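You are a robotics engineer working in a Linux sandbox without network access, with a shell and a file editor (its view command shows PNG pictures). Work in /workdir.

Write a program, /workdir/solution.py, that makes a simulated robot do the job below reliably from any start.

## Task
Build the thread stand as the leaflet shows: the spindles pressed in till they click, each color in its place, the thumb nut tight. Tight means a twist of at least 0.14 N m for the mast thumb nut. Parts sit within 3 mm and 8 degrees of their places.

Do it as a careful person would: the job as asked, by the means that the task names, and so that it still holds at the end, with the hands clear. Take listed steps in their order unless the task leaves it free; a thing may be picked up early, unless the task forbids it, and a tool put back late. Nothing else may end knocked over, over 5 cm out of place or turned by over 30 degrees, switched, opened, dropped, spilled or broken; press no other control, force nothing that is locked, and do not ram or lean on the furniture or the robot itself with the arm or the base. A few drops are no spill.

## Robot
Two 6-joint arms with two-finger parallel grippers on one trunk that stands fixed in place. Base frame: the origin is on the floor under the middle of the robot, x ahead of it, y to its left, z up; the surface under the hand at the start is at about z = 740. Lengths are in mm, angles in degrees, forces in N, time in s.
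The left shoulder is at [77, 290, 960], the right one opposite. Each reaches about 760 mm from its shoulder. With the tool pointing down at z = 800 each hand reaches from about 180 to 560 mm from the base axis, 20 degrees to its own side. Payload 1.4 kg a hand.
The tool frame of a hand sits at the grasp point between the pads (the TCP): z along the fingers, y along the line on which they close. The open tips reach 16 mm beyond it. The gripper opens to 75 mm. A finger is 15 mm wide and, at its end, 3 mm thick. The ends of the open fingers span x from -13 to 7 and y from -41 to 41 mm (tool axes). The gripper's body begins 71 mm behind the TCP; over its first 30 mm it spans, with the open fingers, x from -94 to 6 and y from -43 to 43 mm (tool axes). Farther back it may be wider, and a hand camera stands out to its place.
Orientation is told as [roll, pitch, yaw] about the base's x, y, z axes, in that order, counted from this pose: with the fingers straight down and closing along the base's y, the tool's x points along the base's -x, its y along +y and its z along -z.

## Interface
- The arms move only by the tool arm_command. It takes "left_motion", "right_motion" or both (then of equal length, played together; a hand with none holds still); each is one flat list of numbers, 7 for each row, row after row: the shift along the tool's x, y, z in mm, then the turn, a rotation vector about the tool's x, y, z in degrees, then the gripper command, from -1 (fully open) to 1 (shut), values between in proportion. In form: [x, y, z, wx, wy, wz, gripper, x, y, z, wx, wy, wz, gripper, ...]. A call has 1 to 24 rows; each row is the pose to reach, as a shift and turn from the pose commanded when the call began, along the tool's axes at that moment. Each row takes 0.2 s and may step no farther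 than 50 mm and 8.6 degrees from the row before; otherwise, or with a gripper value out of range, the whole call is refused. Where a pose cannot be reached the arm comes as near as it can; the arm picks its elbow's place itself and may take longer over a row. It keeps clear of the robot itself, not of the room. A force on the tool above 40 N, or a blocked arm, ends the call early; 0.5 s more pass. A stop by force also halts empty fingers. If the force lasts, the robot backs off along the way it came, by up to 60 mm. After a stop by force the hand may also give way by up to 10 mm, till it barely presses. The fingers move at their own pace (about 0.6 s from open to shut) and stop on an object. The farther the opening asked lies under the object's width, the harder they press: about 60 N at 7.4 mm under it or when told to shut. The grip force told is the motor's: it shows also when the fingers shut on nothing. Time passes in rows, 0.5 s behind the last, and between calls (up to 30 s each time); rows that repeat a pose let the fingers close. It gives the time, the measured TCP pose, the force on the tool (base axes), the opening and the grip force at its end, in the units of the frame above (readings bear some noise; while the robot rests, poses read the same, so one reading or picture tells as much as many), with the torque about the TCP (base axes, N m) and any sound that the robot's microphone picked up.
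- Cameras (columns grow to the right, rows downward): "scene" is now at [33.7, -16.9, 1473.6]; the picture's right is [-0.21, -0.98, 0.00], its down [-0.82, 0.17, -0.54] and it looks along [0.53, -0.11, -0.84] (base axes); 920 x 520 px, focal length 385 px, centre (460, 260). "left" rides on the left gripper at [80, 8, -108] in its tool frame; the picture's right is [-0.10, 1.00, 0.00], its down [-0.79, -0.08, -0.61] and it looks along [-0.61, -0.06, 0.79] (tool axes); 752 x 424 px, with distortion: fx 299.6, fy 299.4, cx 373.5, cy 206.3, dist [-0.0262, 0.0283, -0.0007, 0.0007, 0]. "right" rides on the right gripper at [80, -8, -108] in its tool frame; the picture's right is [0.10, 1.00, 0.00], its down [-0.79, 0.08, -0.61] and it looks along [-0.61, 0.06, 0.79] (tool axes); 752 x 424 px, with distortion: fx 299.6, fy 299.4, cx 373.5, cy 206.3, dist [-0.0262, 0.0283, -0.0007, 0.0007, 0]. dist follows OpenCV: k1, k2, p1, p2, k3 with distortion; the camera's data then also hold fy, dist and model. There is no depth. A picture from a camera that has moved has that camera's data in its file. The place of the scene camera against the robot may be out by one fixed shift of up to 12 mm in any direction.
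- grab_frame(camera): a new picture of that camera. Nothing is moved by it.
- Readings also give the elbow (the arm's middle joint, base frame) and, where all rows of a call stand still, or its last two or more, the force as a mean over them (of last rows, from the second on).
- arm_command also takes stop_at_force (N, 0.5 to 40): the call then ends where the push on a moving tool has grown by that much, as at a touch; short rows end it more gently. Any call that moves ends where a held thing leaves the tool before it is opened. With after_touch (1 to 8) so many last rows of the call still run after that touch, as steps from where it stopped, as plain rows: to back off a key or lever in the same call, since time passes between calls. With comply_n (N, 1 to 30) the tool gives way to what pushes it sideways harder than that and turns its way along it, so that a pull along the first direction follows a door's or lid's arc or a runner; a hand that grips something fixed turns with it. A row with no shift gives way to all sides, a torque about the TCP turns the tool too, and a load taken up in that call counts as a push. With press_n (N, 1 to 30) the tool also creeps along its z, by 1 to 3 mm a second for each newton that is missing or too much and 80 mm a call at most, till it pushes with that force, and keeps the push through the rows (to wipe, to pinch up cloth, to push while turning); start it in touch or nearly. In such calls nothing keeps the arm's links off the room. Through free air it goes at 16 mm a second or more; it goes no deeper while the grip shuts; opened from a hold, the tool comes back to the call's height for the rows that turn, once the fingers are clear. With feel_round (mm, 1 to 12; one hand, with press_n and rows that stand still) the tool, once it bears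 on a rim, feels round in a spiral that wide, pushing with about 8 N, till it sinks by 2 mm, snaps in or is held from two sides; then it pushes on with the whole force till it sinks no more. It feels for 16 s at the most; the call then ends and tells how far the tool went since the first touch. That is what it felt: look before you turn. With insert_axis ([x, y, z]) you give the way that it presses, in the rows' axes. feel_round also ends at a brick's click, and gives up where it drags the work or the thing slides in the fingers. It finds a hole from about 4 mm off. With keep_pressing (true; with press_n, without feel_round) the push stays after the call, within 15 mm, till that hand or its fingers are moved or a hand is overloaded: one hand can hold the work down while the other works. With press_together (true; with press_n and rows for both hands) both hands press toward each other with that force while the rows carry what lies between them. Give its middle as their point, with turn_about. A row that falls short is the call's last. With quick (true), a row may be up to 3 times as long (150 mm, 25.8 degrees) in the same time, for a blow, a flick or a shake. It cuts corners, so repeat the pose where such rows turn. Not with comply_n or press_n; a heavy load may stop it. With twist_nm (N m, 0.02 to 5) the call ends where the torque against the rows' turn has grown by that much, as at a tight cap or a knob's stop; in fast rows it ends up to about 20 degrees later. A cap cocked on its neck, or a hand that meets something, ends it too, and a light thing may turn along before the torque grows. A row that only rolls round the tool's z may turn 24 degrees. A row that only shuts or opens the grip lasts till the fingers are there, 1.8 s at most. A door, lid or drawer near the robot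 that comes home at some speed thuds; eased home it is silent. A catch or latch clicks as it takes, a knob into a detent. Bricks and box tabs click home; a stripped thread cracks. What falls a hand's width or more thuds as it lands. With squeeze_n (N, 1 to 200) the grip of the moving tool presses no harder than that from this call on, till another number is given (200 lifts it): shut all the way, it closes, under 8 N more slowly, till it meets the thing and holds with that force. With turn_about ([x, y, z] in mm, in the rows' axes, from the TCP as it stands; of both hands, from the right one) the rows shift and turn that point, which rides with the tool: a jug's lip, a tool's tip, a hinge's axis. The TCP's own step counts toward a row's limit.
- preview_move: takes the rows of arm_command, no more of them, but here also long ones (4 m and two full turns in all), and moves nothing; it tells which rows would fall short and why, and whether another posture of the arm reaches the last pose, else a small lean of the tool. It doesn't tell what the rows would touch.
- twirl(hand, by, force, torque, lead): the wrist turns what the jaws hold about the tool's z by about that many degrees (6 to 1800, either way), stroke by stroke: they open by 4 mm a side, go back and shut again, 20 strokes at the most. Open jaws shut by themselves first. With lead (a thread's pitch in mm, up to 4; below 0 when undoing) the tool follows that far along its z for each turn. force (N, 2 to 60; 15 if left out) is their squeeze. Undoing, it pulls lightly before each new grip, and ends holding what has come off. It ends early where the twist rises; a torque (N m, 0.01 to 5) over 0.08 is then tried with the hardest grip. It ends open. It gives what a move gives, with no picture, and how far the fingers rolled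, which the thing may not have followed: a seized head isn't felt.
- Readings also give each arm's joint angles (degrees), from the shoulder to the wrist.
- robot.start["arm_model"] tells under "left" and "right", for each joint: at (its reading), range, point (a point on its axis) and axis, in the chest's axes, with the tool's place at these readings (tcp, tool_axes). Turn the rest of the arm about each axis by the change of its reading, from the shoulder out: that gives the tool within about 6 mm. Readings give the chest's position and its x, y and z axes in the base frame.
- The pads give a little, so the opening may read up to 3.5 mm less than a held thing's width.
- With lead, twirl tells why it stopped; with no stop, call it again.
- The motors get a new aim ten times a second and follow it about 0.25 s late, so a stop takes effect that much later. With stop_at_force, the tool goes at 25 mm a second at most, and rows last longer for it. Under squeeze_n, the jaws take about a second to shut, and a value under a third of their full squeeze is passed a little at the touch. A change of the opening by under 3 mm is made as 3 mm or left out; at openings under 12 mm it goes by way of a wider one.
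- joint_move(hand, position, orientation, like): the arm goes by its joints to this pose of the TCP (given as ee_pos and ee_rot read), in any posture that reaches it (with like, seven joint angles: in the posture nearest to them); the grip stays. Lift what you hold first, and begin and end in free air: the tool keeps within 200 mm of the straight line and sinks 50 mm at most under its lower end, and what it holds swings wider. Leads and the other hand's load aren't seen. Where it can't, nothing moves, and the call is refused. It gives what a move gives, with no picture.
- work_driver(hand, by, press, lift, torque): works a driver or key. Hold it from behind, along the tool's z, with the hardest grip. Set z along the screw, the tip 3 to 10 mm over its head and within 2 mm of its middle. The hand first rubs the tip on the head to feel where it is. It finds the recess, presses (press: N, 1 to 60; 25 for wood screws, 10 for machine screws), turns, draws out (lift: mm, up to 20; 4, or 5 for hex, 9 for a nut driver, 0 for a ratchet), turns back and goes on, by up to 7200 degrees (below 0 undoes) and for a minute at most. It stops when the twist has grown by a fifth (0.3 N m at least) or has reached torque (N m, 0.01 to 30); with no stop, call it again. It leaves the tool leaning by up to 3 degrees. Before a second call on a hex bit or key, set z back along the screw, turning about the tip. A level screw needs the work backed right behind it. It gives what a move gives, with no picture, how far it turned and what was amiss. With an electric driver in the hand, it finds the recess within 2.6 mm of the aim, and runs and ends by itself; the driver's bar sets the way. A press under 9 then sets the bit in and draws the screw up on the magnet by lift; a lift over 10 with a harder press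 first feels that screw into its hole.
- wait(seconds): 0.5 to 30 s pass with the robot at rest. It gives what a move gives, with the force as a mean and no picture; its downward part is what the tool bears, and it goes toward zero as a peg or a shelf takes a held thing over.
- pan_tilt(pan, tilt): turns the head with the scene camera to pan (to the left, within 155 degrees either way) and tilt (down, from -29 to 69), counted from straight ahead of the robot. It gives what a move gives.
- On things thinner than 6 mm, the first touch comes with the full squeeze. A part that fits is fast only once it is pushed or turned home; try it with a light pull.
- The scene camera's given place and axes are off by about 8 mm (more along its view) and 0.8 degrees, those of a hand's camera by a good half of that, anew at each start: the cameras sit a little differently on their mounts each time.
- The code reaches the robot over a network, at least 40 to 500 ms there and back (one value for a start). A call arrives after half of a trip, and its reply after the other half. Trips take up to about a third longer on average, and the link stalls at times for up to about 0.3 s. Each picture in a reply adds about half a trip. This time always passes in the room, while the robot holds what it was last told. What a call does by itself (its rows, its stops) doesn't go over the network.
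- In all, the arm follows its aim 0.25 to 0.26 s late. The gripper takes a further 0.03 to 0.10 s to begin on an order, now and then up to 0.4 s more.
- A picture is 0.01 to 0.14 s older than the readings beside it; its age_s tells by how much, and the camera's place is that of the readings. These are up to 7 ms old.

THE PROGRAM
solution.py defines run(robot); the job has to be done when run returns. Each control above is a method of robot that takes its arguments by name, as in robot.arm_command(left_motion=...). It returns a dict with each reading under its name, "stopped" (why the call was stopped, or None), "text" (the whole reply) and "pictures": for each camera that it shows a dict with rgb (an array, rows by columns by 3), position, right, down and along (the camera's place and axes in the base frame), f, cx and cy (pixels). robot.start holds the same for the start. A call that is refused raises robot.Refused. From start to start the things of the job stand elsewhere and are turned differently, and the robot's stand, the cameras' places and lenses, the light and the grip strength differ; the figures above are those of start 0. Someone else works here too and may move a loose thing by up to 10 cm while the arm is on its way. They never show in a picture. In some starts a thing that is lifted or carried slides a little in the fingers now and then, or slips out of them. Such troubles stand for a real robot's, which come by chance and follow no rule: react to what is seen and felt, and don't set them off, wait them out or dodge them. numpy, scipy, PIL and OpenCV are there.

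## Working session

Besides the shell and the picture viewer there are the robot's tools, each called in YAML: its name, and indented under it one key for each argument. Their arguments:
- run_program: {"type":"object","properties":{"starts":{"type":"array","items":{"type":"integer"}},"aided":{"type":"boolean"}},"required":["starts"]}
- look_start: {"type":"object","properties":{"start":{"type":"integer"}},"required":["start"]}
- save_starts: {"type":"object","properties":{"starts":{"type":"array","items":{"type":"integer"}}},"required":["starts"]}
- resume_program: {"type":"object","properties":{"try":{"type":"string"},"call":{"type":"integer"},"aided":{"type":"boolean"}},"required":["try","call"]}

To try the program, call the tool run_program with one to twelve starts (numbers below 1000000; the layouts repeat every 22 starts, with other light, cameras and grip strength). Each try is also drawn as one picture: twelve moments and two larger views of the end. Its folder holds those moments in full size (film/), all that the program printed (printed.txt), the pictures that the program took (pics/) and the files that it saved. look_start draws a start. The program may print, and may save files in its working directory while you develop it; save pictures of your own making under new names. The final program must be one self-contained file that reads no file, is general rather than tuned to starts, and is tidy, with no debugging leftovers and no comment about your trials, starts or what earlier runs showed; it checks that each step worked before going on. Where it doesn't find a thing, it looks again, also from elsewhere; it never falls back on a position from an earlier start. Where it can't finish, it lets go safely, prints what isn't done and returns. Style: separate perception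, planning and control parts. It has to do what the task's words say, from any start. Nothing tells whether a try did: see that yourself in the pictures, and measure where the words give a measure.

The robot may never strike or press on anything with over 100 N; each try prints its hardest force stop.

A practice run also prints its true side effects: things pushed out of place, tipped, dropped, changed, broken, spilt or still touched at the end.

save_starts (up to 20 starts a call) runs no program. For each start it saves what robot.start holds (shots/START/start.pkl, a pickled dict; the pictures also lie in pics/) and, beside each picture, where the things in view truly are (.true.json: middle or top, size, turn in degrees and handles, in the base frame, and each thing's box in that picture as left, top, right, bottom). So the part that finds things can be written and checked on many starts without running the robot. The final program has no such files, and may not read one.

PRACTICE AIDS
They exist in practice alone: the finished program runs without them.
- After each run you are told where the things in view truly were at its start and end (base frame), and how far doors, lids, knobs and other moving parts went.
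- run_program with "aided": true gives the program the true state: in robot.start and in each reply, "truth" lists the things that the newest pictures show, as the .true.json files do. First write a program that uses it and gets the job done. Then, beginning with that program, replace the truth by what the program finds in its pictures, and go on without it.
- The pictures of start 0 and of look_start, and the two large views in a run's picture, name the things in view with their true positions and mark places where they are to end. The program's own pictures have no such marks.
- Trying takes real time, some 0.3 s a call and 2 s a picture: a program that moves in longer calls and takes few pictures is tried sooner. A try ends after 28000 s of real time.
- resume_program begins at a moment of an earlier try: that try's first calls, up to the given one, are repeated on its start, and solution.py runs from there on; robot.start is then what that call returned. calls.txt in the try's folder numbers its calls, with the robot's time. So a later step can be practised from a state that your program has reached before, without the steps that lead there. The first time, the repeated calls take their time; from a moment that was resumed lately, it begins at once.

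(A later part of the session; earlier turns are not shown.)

```bash
cd /workdir; cat src/b_kinematics.py src/f_world.py src/g_planning.py
```

```text
import numpy as np
from a_geometry import *

# ======================================================================== kinematics


class Chain:
    """The joints of one arm in the robot's base frame. side is 1 for the left arm, -1 for the right."""

    LIMITS = np.array([(-148, 173), (-88, 118), (2, 175), (-88, 88), (2, 178), (-118, 118)], float)
    HOME = np.array([0, 0, 90, 90, 90, 0], float)
    UPPER_ARM, FOREARM, WRIST = 264.0, np.hypot(245, 60), 74.0
    STRAIGHT = np.degrees(np.arctan2(60, 245))
    WRIST_IN_TOOL = np.array([-44, 0, -166.3])

    def __init__(self, side):
        self.side = side
        self.points = np.array([(60, 0, 920), (80, 0, 960), (80, 0, 1224), (325, 0, 1284),
                                (325, 0, 1210), (325, 0, 1210)]) + 300 * side * Y
        self.axes = np.array([-side * Z, Y, Y, Y, side * X, side * Z])
        self.tool = pose(DOWN, (281, 300 * side, 1043.7))

    def forward(self, q):
        """The tool's pose, and a point on each joint's axis with that axis."""
        T = pose(p=np.zeros((*q.shape[:-1], 3)))
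        points, axes = [], []
        for j, (point, axis) in enumerate(zip(self.points, self.axes)):
            points.append(apply(T, point))
            axes.append(axes_of(T) @ axis)
            R = turn_about(axis, q[..., j] - self.HOME[j])
            T = T @ pose(R, point - R @ point)
        return T @ self.tool, np.stack(points, -2), np.stack(axes, -2)

    def solve(self, T):
        """The joint angles for these tool poses; out of reach, the elbow's angle falls below its range."""
        wrist = apply(T, self.WRIST_IN_TOOL) - self.points[1] + 20 * X
        azimuth = bearing(wrist)
        M = turn_about(Z, -azimuth) @ axes_of(T) @ DOWN
        lean = np.degrees(np.arcsin(np.clip(-M[..., 1, 2], -1, 1)))
        pitch = np.arctan2(M[..., 0, 2], M[..., 2, 2])
        roll = np.degrees(np.arctan2(M[..., 1, 0], M[..., 1, 1]))
        out = norm(wrist[..., :2]) - 20 + self.WRIST * np.sin(pitch)
        up = wrist[..., 2] + self.WRIST * np.cos(pitch)
        a, b, span = self.UPPER_ARM, self.FOREARM, np.hypot(out, up)
        bend = np.arccos(np.clip((span ** 2 - a * a - b * b) / (2 * a * b), -1, 1))
        shoulder = 90 - np.degrees(np.arctan2(up, out) + np.arctan2(b * np.sin(bend), a + b * np.cos(bend)))
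        elbow = np.degrees(bend) + self.STRAIGHT
        hand = wrapped(np.degrees(pitch) + 180 - shoulder - elbow)
        elbow = np.where(span > a + b, a + b - span, elbow)
        return np.stack([-self.side * azimuth, shoulder, elbow, hand, 90 + self.side * lean, self.side * roll], -1)

    def nearest(self, T):
        """The postures within the joints' limits that come nearest to these tool poses."""
        q = self.solve(T).clip(*self.LIMITS.T)
        q[..., 2] = np.maximum(q[..., 2], self.STRAIGHT + 0.5)
        return q

    def slack(self, q):
        """How many degrees the postures keep from the joints' limits and from a straight elbow."""
        room = np.minimum(q - self.LIMITS[:, 0], self.LIMITS[:, 1] - q).min(-1)
        return np.minimum(room, (q[..., 2] - self.STRAIGHT) / 3)
import numpy as np
from a_geometry import *
from c_things import *
from d_fitting import *

# ======================================================================== what is known of the room


class Mishap(Exception):
    """Something didn't go as planned."""


class Part:
    """One part of the kit. T is its pose, None while it is lost; doubt says within how many mm that is known.

    A part lies level if its height and tilt follow from its support. It has a place once it sits on the stand.
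    """

    def __init__(self, kind, T=None, doubt=12.0, colour=None):
        self.kind, self.shape, self.T, self.doubt, self.colour = kind, kind.shape, T, doubt, colour
        self.name = f"{colour} {kind.name}" if colour else kind.name
        self.level, self.place = True, None

    @property
    def middle(self):
        return apply(self.T, self.shape.middle)


class Place:
    """Where a part belongs: at an offset from the part that carries it, or from the base."""

    def __init__(self, offset, host=None):
        self.offset, self.host = offset, host


class World:
    def __init__(self):
        self.base, self.base_covariance = np.eye(4), scatter((0.3, 0.3, 0), (0, 0, 0.1))
        self.parts, self.seated, self.arms, self.fixtures = [], [], [], []

    def base_was_touched(self):
        self.base_covariance = self.base_covariance + scatter((1.5, 1.5, 0), (0, 0, 0.7))

    def seat(self, part, place):
        part.T, part.place, part.doubt = self.pose_of(place), place, 1.0
        self.seated.append(part)

    def pose_of(self, place):
        return (place.host.T if place.host else self.base) @ place.offset

    def placed(self, *without):
        return [part for part in self.parts if part.T is not None and part not in without]

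    def occluders(self, *without):
        return [(part.shape, part.T) for part in self.placed(*without)]

    def grippers(self, *without):
        return [(gripper_shape(round(arm.opening)), arm.tool) for arm in self.arms if arm not in without]

    def supports(self):
        return [(TABLE_TOP, np.eye(4)), (BOARD, np.eye(4)), (BEARERS, np.eye(4))]

    def obstacles(self, *without):
        """Shapes, their poses, and how much extra room to leave them."""
        return ([(BASE, self.base, 0.0), *self.fixtures]
                + [(part.shape, part.T, part.doubt) for part in self.placed(*without)]
                + [(*body, 12.0) for arm in self.arms if arm not in without for body in arm.bodies])
import copy
import numpy as np
from scipy.sparse.csgraph import dijkstra
from a_geometry import *
from c_things import *
from f_world import *

# ======================================================================== planning

BACK_OFF = 50.0
LIFT = 30.0
REGRIP_COST = 7.0


def backed(tools, distance):
    """The tools drawn back and upward from what lies between their fingers."""
    closing = tools[..., :3, 1]
    upward = unit(Z - closing[..., 2:] * closing)
    return shifted(tools, distance * unit(upward - axis_of(tools)))


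def opening_for(kind, grip):
    return float(min(2 * round(grip.width / 2 + kind.play), FULL_OPENING))


def forearm_gaps(arm, postures, obstacles):
    joints = apply(arm.calibration.robot_base, arm.chain.forward(postures)[1])
    points = np.concatenate([np.linspace(joints[:, 2], joints[:, 3], 8), joints[None, :, 4]])
    return np.array([shape.distance(apply(inverse(T), points)).min(0) - FOREARM_RADIUS for shape, T, _ in obstacles])


def posture_costs(arm, world, tools, without, least_slack):
    q = arm.postures_for(tools)
    slack = arm.chain.slack(q)
    cost = (np.maximum(14 - slack, 0) / 7) ** 2 + ((q[:, 4] - 90) / 45) ** 2 + (q[:, 5] / 100) ** 2 + (q[:, 0] / 50) ** 4
    cost[slack < least_slack] = np.inf
    free = np.isfinite(cost)
    if free.any():
        cost[free] += np.where(forearm_gaps(arm, q[free], world.obstacles(arm, *without)).min(0) > 5, 0, np.inf)
    return cost


def crowding_costs(shape, poses, world, without, room=0.0):
    """What it costs for the shape to be at each of the poses; it may come close to the supports."""
    cost = np.zeros(len(poses))
    for other, where, doubt in [(*support, None) for support in world.supports()] + world.obstacles(*without):
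        free = np.isfinite(cost)
        gaps = shape.gaps(poses[free], other, where, room + (1.0 if doubt is None else 10 + doubt)) - room
        if doubt is None:
            cost[free] += np.where(gaps > 0.2, 0, np.inf)
        else:
            cost[free] += np.where(gaps > 1 + doubt / 4, (np.maximum(10 + doubt - gaps, 0) / 7) ** 2, np.inf)
    return cost


def holding_costs(arm, world, part, T, tools, openings, rise, least_slack):
    """What it costs for the arm to be at each tool pose by the part at T, to raise it, and to back off from it."""
    without = [part, *world.arms]
    stations = [tools, backed(tools, BACK_OFF), shifted(tools, rise * Z), backed(tools, 20), shifted(tools, rise / 2 * Z)]
    cost = np.zeros(len(tools))
    for station in stations[:3]:
        free = np.isfinite(cost)
        if free.any():
            cost[free] = np.maximum(cost[free], posture_costs(arm, world, station[free], without, least_slack))
    for opening in np.unique(openings):
        hand = hand_shape(arm.side, opening)
        chosen = np.flatnonzero(np.isfinite(cost) & (openings == opening))
        crowding = np.zeros(len(chosen))
        for i, station in enumerate(stations):
            free = np.isfinite(crowding)
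            poses = station[chosen[free]]
            here = crowding_costs(hand, poses, world, without)
            if i in (0, 1, 3):
                here[hand.gaps(poses, part.shape, T, 1.0) < 0.2] = np.inf
            crowding[free] = np.maximum(crowding[free], here)
        cost[chosen] += crowding
    return cost


class Access:
    """For each of a part's grips, what it costs an arm to take the part at T, or to leave it there, and the tool's pose."""

    def __init__(self, arm, world, part, T, taking, wanted=True, rise=LIFT, least_slack=1.5):
        kind = part.kind
        tools = T @ kind.turns @ np.array([grip.closing if taking else grip.holding for grip in kind.grips])[:, None]
        openings = np.broadcast_to([[opening_for(kind, grip)] for grip in kind.grips], tools.shape[:2])
        outward = unit((place_of(T) - arm.shoulder) * (1, 1, 0))
        tried = (axis_of(tools)[..., 2] < 0.2) & (tools[..., :3, 0] @ unit(outward + Z) < 0.3) & np.c_[wanted]
        costs = np.full(tried.shape, np.inf)
        costs[tried] = holding_costs(arm, world, part, T, tools[tried], openings[tried], rise, least_slack)
        self.arm, self.T, self.costs = arm, T, costs.min(1)
        self.usable = np.isfinite(self.costs)
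        self.tools = tools[np.arange(len(tools)), costs.argmin(1)]


class Transfer:
    """Picking a part up and putting it down, with one arm and one grip."""

    def __init__(self, part, pick, place, final, shunned=()):
        costs = pick.costs + place.costs + [grip.cost + 3 * shunned.count(grip) for grip in part.kind.grips]
        best = costs.argmin()
        self.arm, self.grip, self.cost, self.final = pick.arm, part.kind.grips[best], costs[best], final
        self.tool_on_part, self.goal = inverse(pick.T) @ pick.tools[best], place.T


def free_spots(world, part, arm):
    """Places on a level support, handy for the arm, that have room for the part and the hand."""
    xs, ys = grid(range(300, 521, 20), range(-400, 401, 20))
    points = apply(arm.calibration.robot_base, np.c_[xs, ys, 0 * xs])
    points[:, 2] = [support_level(point) for point in points]
    room = np.abs(Shape().block(BOARD_X, BOARD_Y, (-999, 999)).distance(points)) + 25
    for shape, T, doubt in [(BEARERS, np.eye(4), 0), (RACK, np.eye(4), 0), *world.obstacles(part, *world.arms)]:
        room = np.minimum(room, shape.distance(apply(inverse(T), points + 12 * Z)) - doubt)
    reach = norm((points - arm.shoulder)[:, :2])
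    costs = (np.maximum(part.shape.radius + 70 - room, 0) / 15) ** 2 + ((reach - 400) / 50) ** 2
    costs += norm(points - part.middle) / 200
    spots = []
    for point in points[np.argsort(costs)]:
        if len(spots) < 3 and all(norm(point - spot) > 110 for spot in spots):
            spots.append(point)
    return spots


def plan_staging(world, part, places, shunned=(), limit=np.inf):
    """The best transfer to a free spot, given the accesses to the goal; None unless all in all it costs under limit."""
    kind, best = part.kind, None
    handy = np.array([grip.cost < 1 for grip in kind.grips])
    picks = [Access(arm, world, part, part.T, True) for arm in world.arms]
    for tilt, last_tilt in kind.rests.items():
        azimuths = [0] if tilt == 0 and kind.round else range(0, 360, 30)
        for pick in (pick for pick in picks if pick.usable.any()):
            for spot in free_spots(world, part, pick.arm)[:3 if len(azimuths) == 1 else 2]:
                for azimuth in azimuths:
                    rest, lying = kind.resting(spot, tilt, azimuth), kind.resting(spot, last_tilt, azimuth)
                    first = Transfer(part, pick, Access(pick.arm, world, part, rest, False, pick.usable), False, shunned)
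                    if first.cost + REGRIP_COST >= limit:
                        continue
                    again = [Access(arm, world, part, lying, True, kind.sound) for arm in world.arms]
                    onward = [Transfer(part, *pair, True).cost for pair in zip(again, places)]
                    onward += [3 * REGRIP_COST + access.costs[handy].min() for access in again] + [9 * REGRIP_COST]
                    if first.cost + REGRIP_COST + min(onward) < limit:
                        best, limit = first, first.cost + REGRIP_COST + min(onward)
        if best and limit < 9 * REGRIP_COST:
            break
    return best


def plan_transfer(world, part, goal, rise, shunned=()):
    """The first transfer on the cheapest way to bring the part to its goal, or None."""
    places = [Access(arm, world, part, goal, False, part.kind.sound, rise, 4.0) for arm in world.arms]
    direct = min((Transfer(part, Access(place.arm, world, part, part.T, True, place.usable), place, True, shunned)
                  for place in places), key=lambda transfer: transfer.cost)
    is_good = direct.cost < (1.5 if part.kind.round else 4) * REGRIP_COST
    staging = None if is_good else plan_staging(world, part, places, shunned, direct.cost)
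    return staging or (direct if np.isfinite(direct.cost) else None)


def stays_handy(world, part, stand):
    """Whether a hand could still take the part well with all of the stand (shapes and poses) built."""
    later = copy.copy(world)
    later.fixtures = world.fixtures + [(shape, T, 1.0) for shape, T in stand]
    later.parts = [other for other in world.parts if other.kind is part.kind]
    return any(Access(arm, later, part, part.T, True, part.kind.sound).costs.min() < 4 for arm in world.arms)


def plan_placing(arm, world, goal, rise):
    """The best of the goal's like poses for the part as it now lies in the hand, or None."""
    part = arm.held
    goals = goal @ part.kind.turns
    openings = np.full(len(goals), arm.release_opening)
    costs = holding_costs(arm, world, part, goal, goals @ inverse(arm.in_hand), openings, rise, 1.5)
    return goals[costs.argmin()] if np.isfinite(costs.min()) else None


def plan_strokes(world, nut):
    """An arm, and the grip and the turns about the nut's axis with which it can best turn the nut clockwise."""
    plans, without = [], [nut, *world.arms]
    for arm in world.arms:
        angles = bearing(place_of(nut.T) - arm.shoulder) + steps(90, 3)[::-1]
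        for tilt in (45, 50, 55, 60, 65, 70):
            grip = Grip(over_tips(4.5, 7, tilt), 28, 7, tilt)
            tools = pose(turn_about(Z, angles), place_of(nut.T)) @ grip.holding
            costs = posture_costs(arm, world, tools, without, 7.0)
            costs += crowding_costs(hand_shape(arm.side, opening_for(NUT, grip)), tools, world, without)
            free = np.flatnonzero(np.isfinite(costs))
            run = max(np.split(free, np.flatnonzero(np.diff(free) > 1) + 1), key=len)
            while len(run) > 38:
                run = run[1:] if costs[run[0]] > costs[run[-1]] else run[:-1]
            if len(run) > 8:
                plans.append((tilt / 5 - len(run), arm, grip, angles[run[0]], angles[run[-1]]))
    return min(plans, key=lambda plan: plan[0])[1:] if plans else None


def plan_lookout(arm, world, target, subjects=(), sights=(), elevation=55.0, distance=200.0):
    """Tool poses from which the camera sees the target well, from other sides than sights; each after its cost."""
    azimuths, tilts, dips, distances = grid(bearing(target - arm.shoulder) + steps(75, 15), range(0, 76, 15), (12, 24),
                                            (180, 225, 290, 360))
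    tools = tool_pose(np.zeros(3), azimuths, tilts)
    cameras = tools @ arm.mount
    lines = (axes_of(cameras) @ turn_about(X, dips))[..., 2]
    eyes = target - distances[:, None] * lines
    tools = shifted(tools, eyes - place_of(cameras))
    costs = posture_costs(arm, world, tools, (), 4.0) + np.abs(distances - distance) / 50
    costs += ((90 - angle_between(lines, -Z) - elevation) / 25) ** 2
    for sight in sights:
        costs += (np.maximum(np.abs(angle_between(lines, sight) - 90) - 35, 0) / 12) ** 2
    for probe in target + 8 * np.r_[np.eye(3), -np.eye(3)[:2]]:
        hidden = [shape.hides(apply(inverse(T), probe), apply(inverse(T), eyes))
                  for shape, T in world.occluders(*subjects) + world.grippers(arm)]
        costs += 1.5 * np.any(hidden, 0)
    free = np.isfinite(costs)
    costs[free] += crowding_costs(arm.shape, tools[free], world, [arm], room=12.0)
    return [(costs[i], arm, tools[i]) for i in np.flatnonzero(np.isfinite(costs))]


def plan_route(arm, world, goal, room=20.0):
    """Postures that lead the arm, and what it holds, to the goal posture clear of everything; or None."""
    start = arm.posture
    bodies = [(arm.shape, np.eye(4))] + ([(arm.held.shape, arm.in_hand)] if arm.held else [])
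    obstacles = [(*support, 0.0) for support in world.supports()] + world.obstacles(arm, arm.held)

    def gaps(postures):
        tools = arm.tools_at(postures)
        return np.r_[[shape.gaps(tools @ offset, other, where, room + doubt) - doubt
                      for shape, offset in bodies for other, where, doubt in obstacles],
                     forearm_gaps(arm, postures, obstacles)]

    end_gaps, end_tools = gaps(np.array([start, goal])), arm.tools_at(np.array([start, goal]))

    def is_clear(postures):
        apart = np.maximum(norm(place_of(arm.tools_at(postures))[:, None] - place_of(end_tools)) - 15, 0)
        needed = np.minimum((end_gaps[:, None] - 1.5 + 0.2 * apart).min(-1), room - 0.1)
        return (gaps(postures) >= needed).all(0)

    def is_open(a, b):
        return is_clear(np.linspace(a, b, int(np.abs(b - a).max() / 2) + 3)).all()

    if is_open(start, goal):
        return [start, goal]
    ends = [shifted(T, up * Z + back * unit((arm.shoulder - place_of(T)) * (1, 1, 0)))
            for T in end_tools for up, back in ((40, 0), (90, 30), (150, 80), (30, 70), (90, 140), (220, 140))]
    random = np.random.default_rng(0)
    scattered = np.linspace(start, goal, 40) + random.normal(size=(40, 6)) * (12, 18, 18, 20, 15, 25) - (0, 15, 0, 0, 0, 0)
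    nodes = np.r_[arm.postures_for(np.array(ends)), scattered]
    nodes = nodes[arm.chain.slack(nodes) > 1]
    nodes = np.r_[[start, goal], nodes[is_clear(nodes)]]
    lengths = norm((nodes[:, None] - nodes) * (1, 1, 0.8, 0.5, 0.5, 0.3)) + 8
    checked = set()
    for _ in range(120):
        distances, before = dijkstra(lengths, directed=False, indices=1, return_predecessors=True)
        if not np.isfinite(distances[0]):
            break
        route = [0]
        while route[-1] != 1:
            route.append(before[route[-1]])
        blocked = next((leg for leg in zip(route, route[1:]) if leg not in checked and not is_open(*nodes[list(leg)])), None)
        if blocked is None:
            return list(nodes[route])
        checked.update(zip(route, route[1:route.index(blocked[1])]))
        lengths[blocked] = lengths[blocked[::-1]] = 0
    return None
```

```bash
cd /workdir; cat src/h_control.py src/i_sight.py
```

```text
import numpy as np
from scipy.spatial.transform import Rotation
from a_geometry import *
from b_kinematics import *
from c_things import *
from d_fitting import *
from e_calibration import *
from f_world import *

# ======================================================================== control: the arms


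class Link:
    """The robot's controls, its latest readings, and what its microphone picked up."""

    def __init__(self, robot):
        self.robot, self.readings, self.arms, self.heard = robot, robot.start, [], []

    def call(self, name, **arguments):
        try:
            reply = getattr(self.robot, name)(**arguments)
        except self.robot.Refused as refusal:
            raise Mishap(f"{name} was refused: {refusal}")
        self.heard += [line for line in reply["text"].splitlines() if line.startswith("heard")]
        if "left_ee_pos" in reply:
            self.readings = reply
            for arm in self.arms:
                arm.update()
        return reply

    def view(self, camera):
        return View(self.call("grab_frame", camera=camera)["pictures"][camera])


class Arm:
    """One arm with its gripper and camera. Poses are true poses in the world's frame, but for the reading and the aim."""

    STIFFNESS = np.array([80, 80, 80, 10, 10, 10.0])  # of the joints, in N m per radian

    def __init__(self, link, name):
        self.link, self.name = link, name
        self.side = 1 if name == "left" else -1
        self.chain, self.mount = Chain(self.side), camera_mount(self.side)
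        self.held, self.in_hand, self.as_gripped, self.release_opening = None, None, None, FULL_OPENING
        self.aim, self.grip = self._reading(), -1.0
        self.calibration = Calibration(self.chain, np.eye(4), self.chain.solve(self.aim))
        self.update()
        link.arms.append(self)

    def read(self, key):
        return np.array(self.link.readings[f"{self.name}_{key}"], float)

    def _reading(self):
        return pose(Rotation.from_euler("xyz", self.read("ee_rot"), degrees=True).as_matrix() @ DOWN, self.read("ee_pos"))

    def update(self):
        self.reading, self.opening = self._reading(), float(self.read("grip_width"))
        self.posture = self.chain.nearest(self.reading)
        self.calibration.follow(self.posture)
        self.tool = self.calibration.true_pose(self.reading)
        if self.held:
            self.held.T = self.tool @ self.in_hand

    @property
    def shape(self):
        return hand_shape(self.side, round(self.opening))

    @property
    def bodies(self):
        """The hand and the forearm: their shapes and poses."""
        elbow, wrist = apply(self.calibration.robot_base, self.chain.forward(self.posture)[1][2:4])
        return [(self.shape, self.tool), (FOREARM, pose(swing(Z, wrist - elbow), elbow))]

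    @property
    def shoulder(self):
        return apply(self.calibration.robot_base, self.chain.points[0])

    def postures_for(self, tools):
        return self.chain.solve(self.calibration.reading_for(tools, rounds=2))

    def tools_at(self, postures):
        return nudged(self.calibration.robot_base @ self.chain.forward(postures)[0], self.calibration.error(postures))

    def view(self):
        """A picture from the hand's camera, with the gripper masked out."""
        view = self.link.view(self.name)
        view.camera = self.tool @ self.mount
        view.blocked |= view.silhouette(gripper_shape(round(self.opening)), self.tool, grow=3)
        return view

    def play(self, aims, **options):
        """Sends the arm through these aims, one row each. Gives the reason if it was stopped on the way."""
        aims = self.chain.forward(self.chain.nearest(np.asarray(aims)))[0]
        for first in range(0, len(aims), 24):
            rows = inverse(self.aim) @ aims[first:first + 24]
            rows = np.c_[place_of(rows), turn_of(axes_of(rows)), np.full(len(rows), self.grip)]
            stopped = self.link.call("arm_command", **{self.name + "_motion": rows.ravel().tolist()}, **options)["stopped"]
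            if stopped:
                self.jump(self.reading)
                return stopped
            self.aim = aims[first:first + 24][-1]
        return None

    def must_play(self, aims, **options):
        stopped = self.play(aims, **options)
        if stopped:
            raise Mishap(f"the {self.name} arm was stopped: {stopped}")

    def jump(self, reading):
        """Goes by the joints to a reading, which also makes the commanded pose known exactly."""
        q = self.chain.nearest(reading)
        reading = self.chain.forward(q)[0]
        angles = Rotation.from_matrix(axes_of(reading) @ DOWN).as_euler("xyz", degrees=True)
        reply = self.link.call("joint_move", hand=self.name, position=place_of(reading).tolist(),
                               orientation=angles.tolist(), like=[q[0], q[1], 0.0, *q[2:]])
        self.aim = self.reading if reply["stopped"] else reading

    def follow(self, route):
        """Goes through the postures after the first, straight in the joints."""
        start = self.chain.nearest(self.aim)
        for end in route[1:]:
            way = self.chain.forward(np.linspace(start, end, 21))[0]
            moves = difference(way[1:], way[:-1])
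            length = 20 * max(norm(moves[:, :3]).max() / 40, norm(moves[:, 3:]).max() / 7.5)
            pieces = int(length / 14) + 1
            shares = np.concatenate([(piece + eased(length / pieces)) / pieces for piece in range(pieces)])
            for postures in np.split(start + np.outer(shares, end - start), pieces):
                self.must_play(self.chain.forward(postures)[0])
            start = end

    def nudge(self, twist, pace=8.0):
        """Moves the aim by a twist in the robot's axes, in rows of pace mm at most."""
        shares = eased(max(norm(twist[:3]), 4 * norm(twist[3:])) / pace)
        self.must_play(nudged(self.aim, np.outer(shares, twist)))

    def glide(self, T, pace=8.0, force=np.zeros(3)):
        """Sends the tool straight to T, there to push with this force."""
        self.nudge(difference(self.loaded(self.calibration.reading_for(T), force), self.aim), pace)

    def relax(self):
        """Takes the push off what the hand touches."""
        self.nudge(difference(self.reading, self.aim), pace=5.0)

    @property
    def lead(self):
        """The pose that fine moves go by: that of the held part, else that of the tool."""
        return self.held.T if self.held else self.tool

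    def correct(self, twist, pace=3.0):
        """Moves the aim by as much as should give the lead this twist."""
        target = moved(self.tool, twist, place_of(self.lead))
        self.nudge(difference(self.calibration.reading_for(target), self.reading), pace)

    def shift(self, by, pace=8.0):
        self.correct(np.r_[by, 0, 0, 0], pace)

    def settle(self, T, across=0.6, along=2.0, tries=6):
        """Corrects the aim till the lead is at T."""
        for _ in range(tries):
            miss = difference(T, self.lead)
            if norm(miss[:2]) < across and abs(miss[2]) < along and norm(miss[3:]) < 0.8:
                break
            self.correct(miss * (0.8, 0.8, 0.6, 0.7, 0.7, 0.7))

    def loaded(self, aims, forces):
        """The aims at which the soft joints push with these forces while the tool stays where the given aims have it."""
        q = self.chain.nearest(aims)
        T, points, axes = self.chain.forward(q)
        levers = np.cross(axes, place_of(T)[..., None, :] - points) / 1000
        torques = (levers * (forces @ axes_of(self.calibration.robot_base))[..., None, :]).sum(-1)
        return self.chain.forward(q + np.degrees(torques / self.STIFFNESS))[0]

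    @property
    def push(self):
        """The force with which the joints push the tool, by how far it trails its aim."""
        _, points, axes = self.chain.forward(self.posture)
        levers = np.cross(axes, place_of(self.reading) - points) / 1000
        compliance = levers.T @ (levers / self.STIFFNESS[:, None]) * 1000
        return axes_of(self.calibration.robot_base) @ np.linalg.solve(compliance, place_of(self.aim) - place_of(self.reading))

    def open_to(self, opening, then=()):
        self.grip = float(np.clip(1 - 2 * opening / FULL_OPENING, -1, 1))
        self.must_play([self.aim, *then])

    def close(self, force, then=()):
        self.grip = 1.0
        self.must_play([self.aim, self.aim, *then], squeeze_n=force)
import numpy as np
from a_geometry import *
from c_things import *
from d_fitting import *
from e_calibration import *
from f_world import *
from tracing import trace

# ======================================================================== perception: the parts in the hands' cameras

FOUND = 0.33  # the least share of a part's edges that must show where they should


class Sighting:
    """Pictures from the arms' cameras, placed by the board, the base and what sits on it. Parts can be fitted in."""

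    def __init__(self, world, arms):
        self.world, self.twists = world, {}
        self.hands = {arm: Freedom(place_of(arm.tool), arm.calibration.spread()) for arm in arms}
        self.base = Body(BASE, world.base, Freedom(place_of(world.base), world.base_covariance))
        self.board, self.parts = Body(BOARD, np.eye(4)), {}
        for part in world.seated:
            self.parts[part] = self.seated_body(part, part.place, part.kind.slack)
        self.views = [self._placed_view(arm) for arm in arms]

    def seated_body(self, part, place, slack):
        host = self.parts[place.host] if place.host else self.base
        T = host.T @ place.offset
        return Body(part.shape, T, Freedom(place_of(T), scatter(*slack)), *host.freedoms)

    @property
    def bodies(self):
        return [self.board, self.base, *self.parts.values()]

    def _placed_view(self, arm):
        view = arm.view()
        view.occluders, view.freedoms = self.world.grippers(arm), [self.hands[arm]]
        fit = anchor(view, self.bodies, self.world.occluders(*self.parts))
        holds = fit.support() > 0.3 and len(fit.matches()) > 50
        view.ignored = [body for body in self.bodies if not holds or fit.support(body) < 0.25]
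        if holds:
            self.twists.update(fit.twists)
        trace("anchor", self, arm, view, fit)
        return view

    def find(self, part, guesses, reach, tries=2):
        """Fits the part in, from the best of the guesses: a body and its twist. The first view is searched reach mm round."""
        view = self.views[0]
        others = self.world.occluders(part, *self.parts)
        others += [(body.shape, displaced(body.T, body.freedoms, self.twists)) for body in self.bodies]
        scored = []
        for body, twist in guesses:
            freedom = body.freedoms[0]
            score, twists = search(view, [body], {**self.twists, freedom: twist}, freedom, reach * view.scale(freedom.pivot), others)
            scored.append((score, body, twists))
        body, twist = guesses[0]
        fits = [(body, Fit([view], [body], twists, others, (4, 2, 1.2, 0.8), 2.0, only=body.freedoms[:1]))
                for body, twists in [(body, {**self.twists, body.freedoms[0]: twist}), *best_of(scored, tries)]]
        body, fit = max(fits, key=lambda pair: pair[1].merit)
        trace("find", self, part, body, fit)
        if fit.support() > FOUND:
            self.parts[part], self.twists = body, fit.twists
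        return fit.support() > FOUND

    def conclude(self):
        """Fits everything together, and updates the world and the arms' calibration by it."""
        world = self.world
        fit = Fit(self.views, self.bodies, self.twists, world.occluders(*self.parts), (4, 2, 1.2, 0.8, 0.6), 2.5)
        world.base, world.base_covariance = fit.pose(self.base), fit.covariance(self.base.freedoms[0])
        for part, body in self.parts.items():
            part.T = fit.pose(body)
        for arm, freedom in self.hands.items():
            if arm.held in self.parts:
                arm.in_hand = inverse(nudged(arm.tool, fit.twists.get(freedom, np.zeros(6)))) @ arm.held.T
            arm.calibration.learn(fit.twists.get(freedom, np.zeros(6)), fit.covariance(freedom))
            arm.update()
        trace("conclude", self, fit)
        return fit


def lying_body(shape, T, level, doubt, turn_doubt):
    spreads = ((doubt, doubt, 0.4), (0.2, 0.2, turn_doubt)) if level else ((doubt, doubt, 2.0), turn_doubt + 2)
    return Body(shape, T, Freedom(apply(T, shape.middle), scatter(*spreads)))


def see_lying(world, arm, part):
    """Corrects the pose of a loose part by a new picture. Tells whether it is still there."""
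    sighting = Sighting(world, [arm])
    found = sighting.find(part, [(lying_body(part.shape, part.T, part.level, part.doubt + 1, 2), np.zeros(6))], part.doubt + 8)
    sighting.conclude()
    if found:
        part.doubt = 2.0
    return found


def see_held(world, arm, helper=None):
    """Corrects how the part lies in the arm's hand; None if it isn't there.

    Gives the lines of sight along which both it and the stand showed.
    """
    part, pivot, axes = arm.held, place_of(arm.tool), axes_of(arm.tool)
    sighting = Sighting(world, [arm, helper] if helper else [arm])
    wobble = part.kind.wobble
    slide = Freedom(pivot, scatter((1.5, 0.6, 1.5), (wobble, 5, wobble), axes))
    body = Body(part.shape, arm.tool @ arm.as_gripped, slide, sighting.hands[arm])
    known = twist_about(pivot, part.T, body.T)
    guesses = [(body, known + np.r_[0, 0, 0, axes[:, 1] * angle]) for angle in sorted(steps(16, 4), key=abs)]
    if not sighting.find(part, guesses, 8):
        return None
    fit = sighting.conclude()
    return [place_of(part.T) - view.eye for view in sighting.views
            if fit.support(body, view) > 0.25 and len(fit.matches(view=view)) > len(fit.matches(body, view)) + 60]


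def see_seated(world, arms, part, place):
    """Tells whether the part sits at its place."""
    sighting = Sighting(world, arms)
    body = sighting.seated_body(part, place, ((2, 2, 6), 3))
    found = sighting.find(part, [(body, np.r_[0, 0, height, 0, 0, 0]) for height in (0, 5, 10)], 3)
    sighting.conclude()
    miss = difference(part.T, world.pose_of(place))
    trace("note", "seated", found, miss)
    return found and norm(miss[:3]) < 3 and norm(miss[3:5]) < 7
```

```bash
cd /workdir; cat src/j_handling.py; cat solution.py; cat dev/aided.py dev/tracing.py
```

```text
import numpy as np
from a_geometry import *
from c_things import *
from f_world import *
from g_planning import *
from h_control import *
from i_sight import *
from tracing import trace

# ======================================================================== control: handling the parts

HOVER = 7.0


def parking_reading(arm):
    return tool_pose((220, 430 * arm.side, 1010), 25 * arm.side)


def travel(world, arm, T):
    route = plan_route(arm, world, arm.postures_for(T))
    if route is None:
        raise Mishap(f"the {arm.name} arm has no free way")
    arm.follow(route)


def park(world, arm):
    if norm(place_of(arm.reading) - place_of(parking_reading(arm))) > 20:
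        travel(world, arm, arm.calibration.true_pose(parking_reading(arm)))


def other_arm(world, arm):
    return next(other for other in world.arms if other is not arm)


def post_lookout(world, arms, target, **wishes):
    """Sends the arm that is best placed for it to look at the target. Gives that arm, or None."""
    plans = [plan for arm in arms for plan in plan_lookout(arm, world, target, **wishes)]
    for cost, arm, tool in sorted(plans, key=lambda plan: plan[0])[:30:3]:
        route = plan_route(arm, world, arm.postures_for(tool))
        trace("lookout", arm, cost, tool, route)
        if route:
            arm.follow(route)
            return arm
    return None


def take(world, part, transfer):
    """Grips the part as planned and lifts it."""
    arm, grip, planned = transfer.arm, transfer.grip, part.middle
    park(world, other_arm(world, arm))
    arm.release_opening = opening_for(part.kind, grip)
    arm.open_to(arm.release_opening)
    travel(world, arm, backed(part.T @ transfer.tool_on_part, BACK_OFF))
    for distance in (18, 3):
        if not see_lying(world, arm, part):
            part.T = None
            arm.glide(backed(arm.tool, 30))
            raise Mishap(f"the {part.name} isn't where it was")
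        if norm(part.middle - planned) > 8:
            arm.glide(backed(arm.tool, 30))
            raise Mishap(f"the {part.name} has moved")
        arm.glide(backed(part.T @ transfer.tool_on_part, distance), pace=5.0)
    tool = part.T @ transfer.tool_on_part
    arm.settle(tool, across=1.0, along=1.2)
    arm.close(part.kind.squeeze)
    trace("closed", arm, part, tool)
    if not -4.5 < arm.opening - grip.width < 5 or arm.opening < grip.width / 4:
        part.doubt = 8.0
        arm.open_to(arm.release_opening)
        arm.glide(backed(tool, BACK_OFF))
        raise Mishap(f"the fingers missed the {part.name}")
    off = difference(inverse(arm.tool) @ tool, np.eye(4)) * (1, 0, 1, 0, 1, 0)
    arm.held = part
    arm.in_hand = arm.as_gripped = nudged(np.eye(4), off) @ inverse(grip.holding)
    arm.update()
    arm.shift(LIFT * Z, pace=5.0)
    if see_held(world, arm) is None:
        trace("note", "not seen in hand")


def let_go(arm):
    """Opens the fingers round what they hold, and backs off."""
    arm.relax()
    arm.held = None
    arm.open_to(arm.release_opening)
    arm.glide(backed(arm.tool, BACK_OFF), pace=6.0)


def height_over(goal, T):
    return (place_of(T) - place_of(goal)) @ axis_of(goal)


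def raised(goal, height):
    return shifted(goal, height * axis_of(goal))


def carry_over(world, arm, goal, rise):
    """Brings the held part to rise mm over the goal, turned as suits the arm."""
    goal = plan_placing(arm, world, goal, rise)
    if goal is None:
        raise Mishap(f"the {arm.held.name} lies badly in the hand")
    travel(world, arm, raised(goal, rise) @ inverse(arm.in_hand))


def set_down(world, arm, goal):
    """Puts the held part down on a level support."""
    part = arm.held
    goal = plan_placing(arm, world, goal, LIFT)
    if goal is None:
        raise Mishap(f"the {part.name} lies badly in the hand")
    travel(world, arm, shifted(goal, LIFT * Z) @ inverse(arm.in_hand))
    see_held(world, arm)
    goal = part.kind.like(goal, part.T)
    arm.glide(shifted(goal, HOVER * Z) @ inverse(arm.in_hand), pace=5.0)
    arm.settle(shifted(goal, 5 * Z), across=2.0)
    arm.shift(-9 * Z, pace=2.0)
    let_go(arm)
    part.doubt = 8.0


def line_up(world, arm, place):
    """Sets the held part right over its place, as both hands' cameras see it. Gives the pose that it is to go down to."""
    part, entry = arm.held, ENTRY[arm.held.kind]
    goal = world.pose_of(place)
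    if norm(place_of(part.T) - place_of(raised(goal, entry + HOVER))) > 15:
        carry_over(world, arm, goal, entry + HOVER + 10)
    foot = apply(goal, (entry + part.shape.bounds[0][2] + HOVER) * Z)
    sights, is_pinned = [foot - place_of(arm.tool @ arm.mount)], False
    for attempt in range(4):
        if not is_pinned:
            helper = post_lookout(world, [other_arm(world, arm)], foot, subjects=[part, place.host], sights=sights,
                                  elevation=35.0, distance=180.0)
        seen = see_held(world, arm, helper)
        if seen is None:
            raise Mishap(f"the {part.name} doesn't show in the hand")
        sights = (sights if attempt else []) + seen
        is_pinned = attempt > 1 or any(35 < angle_between(a, b) < 145 for a in sights for b in sights)
        goal = part.kind.like(world.pose_of(place), part.T)
        miss = difference(raised(goal, entry + HOVER), part.T)
        trace("line_up", arm, part, miss, is_pinned)
        arm.settle(raised(goal, entry + HOVER))
        if attempt and is_pinned and norm(miss[:2]) < 3 and norm(miss[3:]) < 2.5:
            break
    return goal


def tap_in(arm, goal, force=1.5):
    """Lowers the held part onto its entry, in the middle and then round it, till it goes in. Else it lifts it off."""
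    entry, axis = ENTRY[arm.held.kind], axis_of(goal)
    spots = [np.zeros(3)] * 3 + list(1.1 * heading(np.arange(5) * 144)) + list(2.2 * heading(30 + np.arange(7) * 154))
    way = (place_of(raised(goal, entry - 1.5)) - place_of(arm.lead)) * (0.7, 0.7, 1)
    touching = nudged(arm.aim, difference(arm.calibration.reading_for(shifted(arm.tool, way)), arm.reading))
    above = arm.aim
    for spot in spots:
        descent = nudged(above, np.outer(eased(norm(place_of(touching - above)) / 3), difference(touching, above)))
        arm.must_play(np.r_[[above], descent, arm.loaded(touching, -force * np.outer((0.5, 1), axis))])
        trace("bear", arm, goal)
        if height_over(goal, arm.lead) < entry - 2.5:
            return True
        landed = place_of(arm.lead) - place_of(raised(goal, height_over(goal, arm.lead)))
        touching = shifted(touching, 0.8 * (spot - landed))
        above = shifted(touching, 6 * axis)
    arm.glide(shifted(arm.tool, HOVER * axis), pace=3.0)
    return False


def rub(arm, goal, sideways, twist=0.0, down=3.0):
    """Presses the held part down lightly, pushing it round in a growing circle and turning it to and fro."""
    angles = 45.0 * np.arange(1, 25)
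    size = np.minimum(np.linspace(0.5, 1.2, 24), np.linspace(6, 0, 24)).clip(max=1)
    start = nudged(arm.reading, np.r_[place_of(arm.aim - arm.reading) * (0.5, 0.5, 0), 0, 0, 0])
    axis = axis_of(goal) @ axes_of(arm.calibration.robot_base)
    pivot = apply(arm.reading, place_of(arm.in_hand))
    turned = pivoted(start, turn_about(axis, twist * size * np.sin(np.radians(angles * 2 / 3))), pivot)
    arm.must_play(arm.loaded(turned, sideways * size[:, None] * heading(angles) - down * axis_of(goal)))
    trace("rub", arm, goal)


def slide_home(arm, goal, twist=0.0):
    """Lowers a part that has entered till it sits. Tells whether it does."""
    arm.glide(shifted(arm.tool, -height_over(goal, arm.lead) * axis_of(goal)), pace=6.0, force=-1.5 * axis_of(goal))
    trace("slid", arm, goal)
    for down in (3.0, 5.0, 8.0):
        if height_over(goal, arm.lead) < 1.5:
            break
        rub(arm, goal, 2.0, twist, down)
    return height_over(goal, arm.lead) < 3.0


def press_home(arm, goal, force):
    """Pushes the held part down its axis with a force that grows to this, and eases off again."""
    shares = np.r_[eased(7), 1, 1, 1, 1 - eased(4)]
    stopped = arm.play(arm.loaded(arm.reading, -np.outer(np.maximum(shares * force, 3), axis_of(goal))))
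    trace("pressed", arm, goal, stopped)
import sys;sys.path.insert(0,'/workdir/dev')
from aided import *
def run(robot):
  try:
    link,w=boot(robot)
    for p in sorted(w.parts,key=lambda p:-p.middle[1]):
        if p.doubt<2: continue
        a=post_lookout(w,w.arms,p.middle,subjects=[p])
        if a is None: log('NO LOOKOUT',p.name);continue
        Sighting(w,[a]).conclude();SHOTS[-1]['subject']=truth_of(p);SHOTS[-1]['tag']=p.name;SHOTS[-1]['guess']=p.T
    log('real %.0f'%(time.time()-STATE['t0']),STATE['clock'])
  except Exception: log(traceback.format_exc())
  finally: save()
"aided harness: truth gives the rough places only"
import sys,pickle,traceback
sys.path[:0]=['/workdir/src','/workdir/dev']
from tracing import *
from j_handling import *
from offline import KINDS,pose_from,desc
np.set_printoptions(precision=2,suppress=True,linewidth=200)
def boot(robot):
    link=Link(Spy(robot));w=World();w.arms=[Arm(link,'left'),Arm(link,'right')]
    for a in w.arms: a.jump(parking_reading(a))
    link.call('pan_tilt',pan=0,tilt=55);dump(link.view('scene'),[],'scene');SHOTS[-1]['cam']='scene';th=list({(t['name'],tuple(t['centre'])):t for t in STATE['truth']+robot.start['truth'] if 'centre' in t}.values())
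    b=[t for t in th if t['name']=='square mast'][0]['centre'];o=STATE['origin']=np.array([b[0]-133.5,round((b[1]-185)/10)*10,751.]);log('origin',o)
    for a in w.arms: a.calibration=Calibration(a.chain,at(*-o),a.posture);a.update()
    w.parts=[Part(KINDS[t['name']],pose_from(t,o),6.,t['name'].split()[0] if 'thread cone' in t['name'] else None) for t in th if t['name'] in KINDS]
    for p in w.parts: p.level=not 5<angle_between(axis_of(p.T),Z)<85
    w.parts+=[Part(SPINDLE,T,1.) for T in RACK_SEATS]+[Part(MAST,MAST_ON_BEARERS,1.),Part(BAR,BAR_ON_BEARERS,1.)]
    for a in w.arms:
        for k,(target,el,d) in enumerate((((0,0,10),60,290),((0,60*a.side,10),40,225),((30,130*a.side,10),70,225))):
            post_lookout(w,[a],np.array(target,float),elevation=el,distance=d)
            if k==0: a.mount=find_camera_mount(link.view(a.name),a.side,a.opening);log('mount',difference(a.mount,camera_mount(a.side)))
            Sighting(w,[a]).conclude()
        park(w,a)
    return link,w
def inspect(w,p):
    a=post_lookout(w,w.arms,p.middle,subjects=[p])
    if not see_lying(w,a,p): log('NOT FOUND',p.name)
def checkpoint(w,link,name):
    r=link.robot;link.robot=None;rd=link.readings;link.readings=None
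    class P(pickle.Pickler):
        def persistent_id(s,o):
            if isinstance(o,Kind): return ('k',o.name)
            for k in ALLK:
                if o is k.shape: return ('s',k.name)
    P(open(f'cp_{name}.pkl','wb')).dump((w,link,STATE['origin'],STATE['n']));link.robot=r;link.readings=rd;log('checkpoint',name,'clock',STATE['clock'],'real %.0f'%(time.time()-STATE['t0']))
ALLK=[BOBBIN,NUT,HOLDER,CONE,SPINDLE,MAST,BAR]
def restore(robot,path):
    class U(pickle.Unpickler):
        def persistent_load(s,i): k=[k for k in ALLK if k.name==i[1]][0];return k if i[0]=='k' else k.shape
    w,link,STATE['origin'],STATE['n']=U(open(path,'rb')).load();link.robot=Spy(robot);link.readings=robot.start;return link,w
def fetch(w,p,place):
    for k in range(4):
        if p.doubt>2: inspect(w,p)
        tr=plan_transfer(w,p,w.pose_of(place),ENTRY[p.kind]+HOVER+10);log('PLAN',p.name,tr.arm.name,tr.final,'cost %.1f'%tr.cost,desc(p.T@tr.tool_on_part),'hold',desc(tr.grip.holding),place_of(tr.grip.holding))
        take(w,p,tr)
        if tr.final: return tr.arm
        set_down(w,tr.arm,tr.goal)
def install(w,link,p,place):
    a=fetch(w,p,place);top=p.kind in(BAR,NUT)
    for k in range(3):
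        goal=line_up(w,a,place)
        if tap_in(a,goal): break
    else: raise Mishap('no entry')
    if p.kind is SPINDLE: press_home(a,goal,28)
    else: log('home',slide_home(a,goal,3. if p.kind in(BAR,MAST) else 0.))
    let_go(a);see_seated(w,w.arms,p,place);w.seat(p,place);w.base_was_touched()
"development traces"
import time,pickle,numpy as np
np.set_printoptions(precision=2,suppress=True,linewidth=200)
from a_geometry import *
STATE={'truth':[],'n':0,'origin':np.zeros(3),'file':None,'t0':time.time(),'clock':0}
SHOTS=[]
def log(*a):
    if STATE['file'] is None: STATE['file']=open('log.txt','w',buffering=1)
    print(f"#{STATE['n']}",*a,file=STATE['file'])
NAMES={'bobbin':'wound bobbin','thumb nut':'mast thumb nut','mast':'square mast'}
def truth_of(part):
    if part.T is None: return None
    ts=[t for t in STATE['truth'] if 'centre' in t and (t['name']==NAMES.get(part.name,part.name) or part.colour and t['name']==part.colour+' thread cone')]
    return min(ts,key=lambda t:norm(np.array(t['centre'])-STATE['origin']-part.middle)) if ts else None
def err(part,T=None):
    t=truth_of(part)
    if not t: return ''
    T=part.T if T is None else T;m=part.shape.middle if part.kind.name!='cone' else np.array([0,0,29.])
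    return f"err{apply(T,m)-(np.array(t['centre'])-STATE['origin'])} tilt {angle_between(axis_of(T),Z):.1f}/{t['tilt']}"
def dump(view,items,tag):
    SHOTS.append(dict(rgb=view.rgb.astype(np.uint8),camera=view.camera,focal=view.focal,centre=view.centre,dist=view.distortion,blocked=np.packbits(view.blocked),tag=tag,cam='hand',items=items,truth=STATE['truth'],origin=STATE['origin'],occ=[T for s,T in view.occluders]));view.shot=len(SHOTS)-1
def save(): pickle.dump(SHOTS,open('shots.pkl','wb'))
def state(arm,goal):
    d=difference(arm.lead,goal);return f"off{d} push{arm.push} F{arm.read('ft_force')} w{arm.opening}"
def trace(what,*a):
    if what=='anchor':
        sg,arm,view,f=a;dump(view,[],arm.name[0]);view.arm=arm
        log('  look',view.shot,arm.name[0],'sup',' '.join(f'{f.support(b):.2f}/{len(f.matches(b))}' for b in sg.bodies if len(f.matches(b))),'ign',len(view.ignored),'tw',f.twists.get(view.freedoms[0],np.zeros(6)))
    elif what=='find':
        sg,part,body,f=a
        if f.support()<.4: log('  WEAK find',part.name,'sup %.2f n %d'%(f.support(),len(f.matches())),err(part,f.pose(body)))
        sg.subject=part
    elif what=='conclude':
        sg,f=a
        for v in sg.views:
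            SHOTS[v.shot]['camera']=v.arm.tool@v.arm.mount;SHOTS[v.shot]['items']=[('base',sg.world.base)]+[(p.kind.name,p.T) for p in sg.world.placed()]
        p=getattr(sg,'subject',None)
        if p in sg.parts:
            b=sg.parts[p];log('  fit',p.name,[v.shot for v in sg.views],' '.join(f'{f.support(b,v):.2f}/{len(f.matches(b,v))}' for v in sg.views),f.twists[b.freedoms[0]],err(p),'base',difference(sg.world.base,np.eye(4))[[0,1,5]])
    elif what=='lookout': z=axis_of(a[2]);log('  lookout',a[0].name[0],'cost %.1f az %.0f tilt %.0f'%(a[1],bearing(z),angle_between(z,-Z)),place_of(a[2]).round(),'legs',a[3] and len(a[3])-1)
    elif what=='closed': log(' closed',a[1].name,'w',a[0].opening,'g',a[0].read('grip_force'),'off',difference(a[0].tool,a[2]))
    elif what=='line_up': log(' line_up',a[1].name,'miss',*a[2:])
    elif what in('bear','turn','rub','slid','pressed'): log(' ',what,state(*a[:2]),*a[2:])
    else: log(what,*a)
class Spy:
    KNOWN=('left','right','chest','head','clock','text','truth','pictures','arm_model','taken')
    def __init__(s,robot): s.robot=robot;s.start=robot.start;s.Refused=robot.Refused;STATE['truth']=robot.start.get('truth') or []
    def __getattr__(s,name):
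        def call(**k):
            r=getattr(s.robot,name)(**k);STATE['n']+=1;STATE['truth']=r.get('truth') or STATE['truth'];STATE['clock']=r.get('clock',STATE['clock'])
            if name!='grab_frame':
                extra=[l for l in r['text'].split('\n') if l and not l.startswith(s.KNOWN)]
                if extra: log('   !',name,*[e[:260] for e in extra])
            return r
        return call
```

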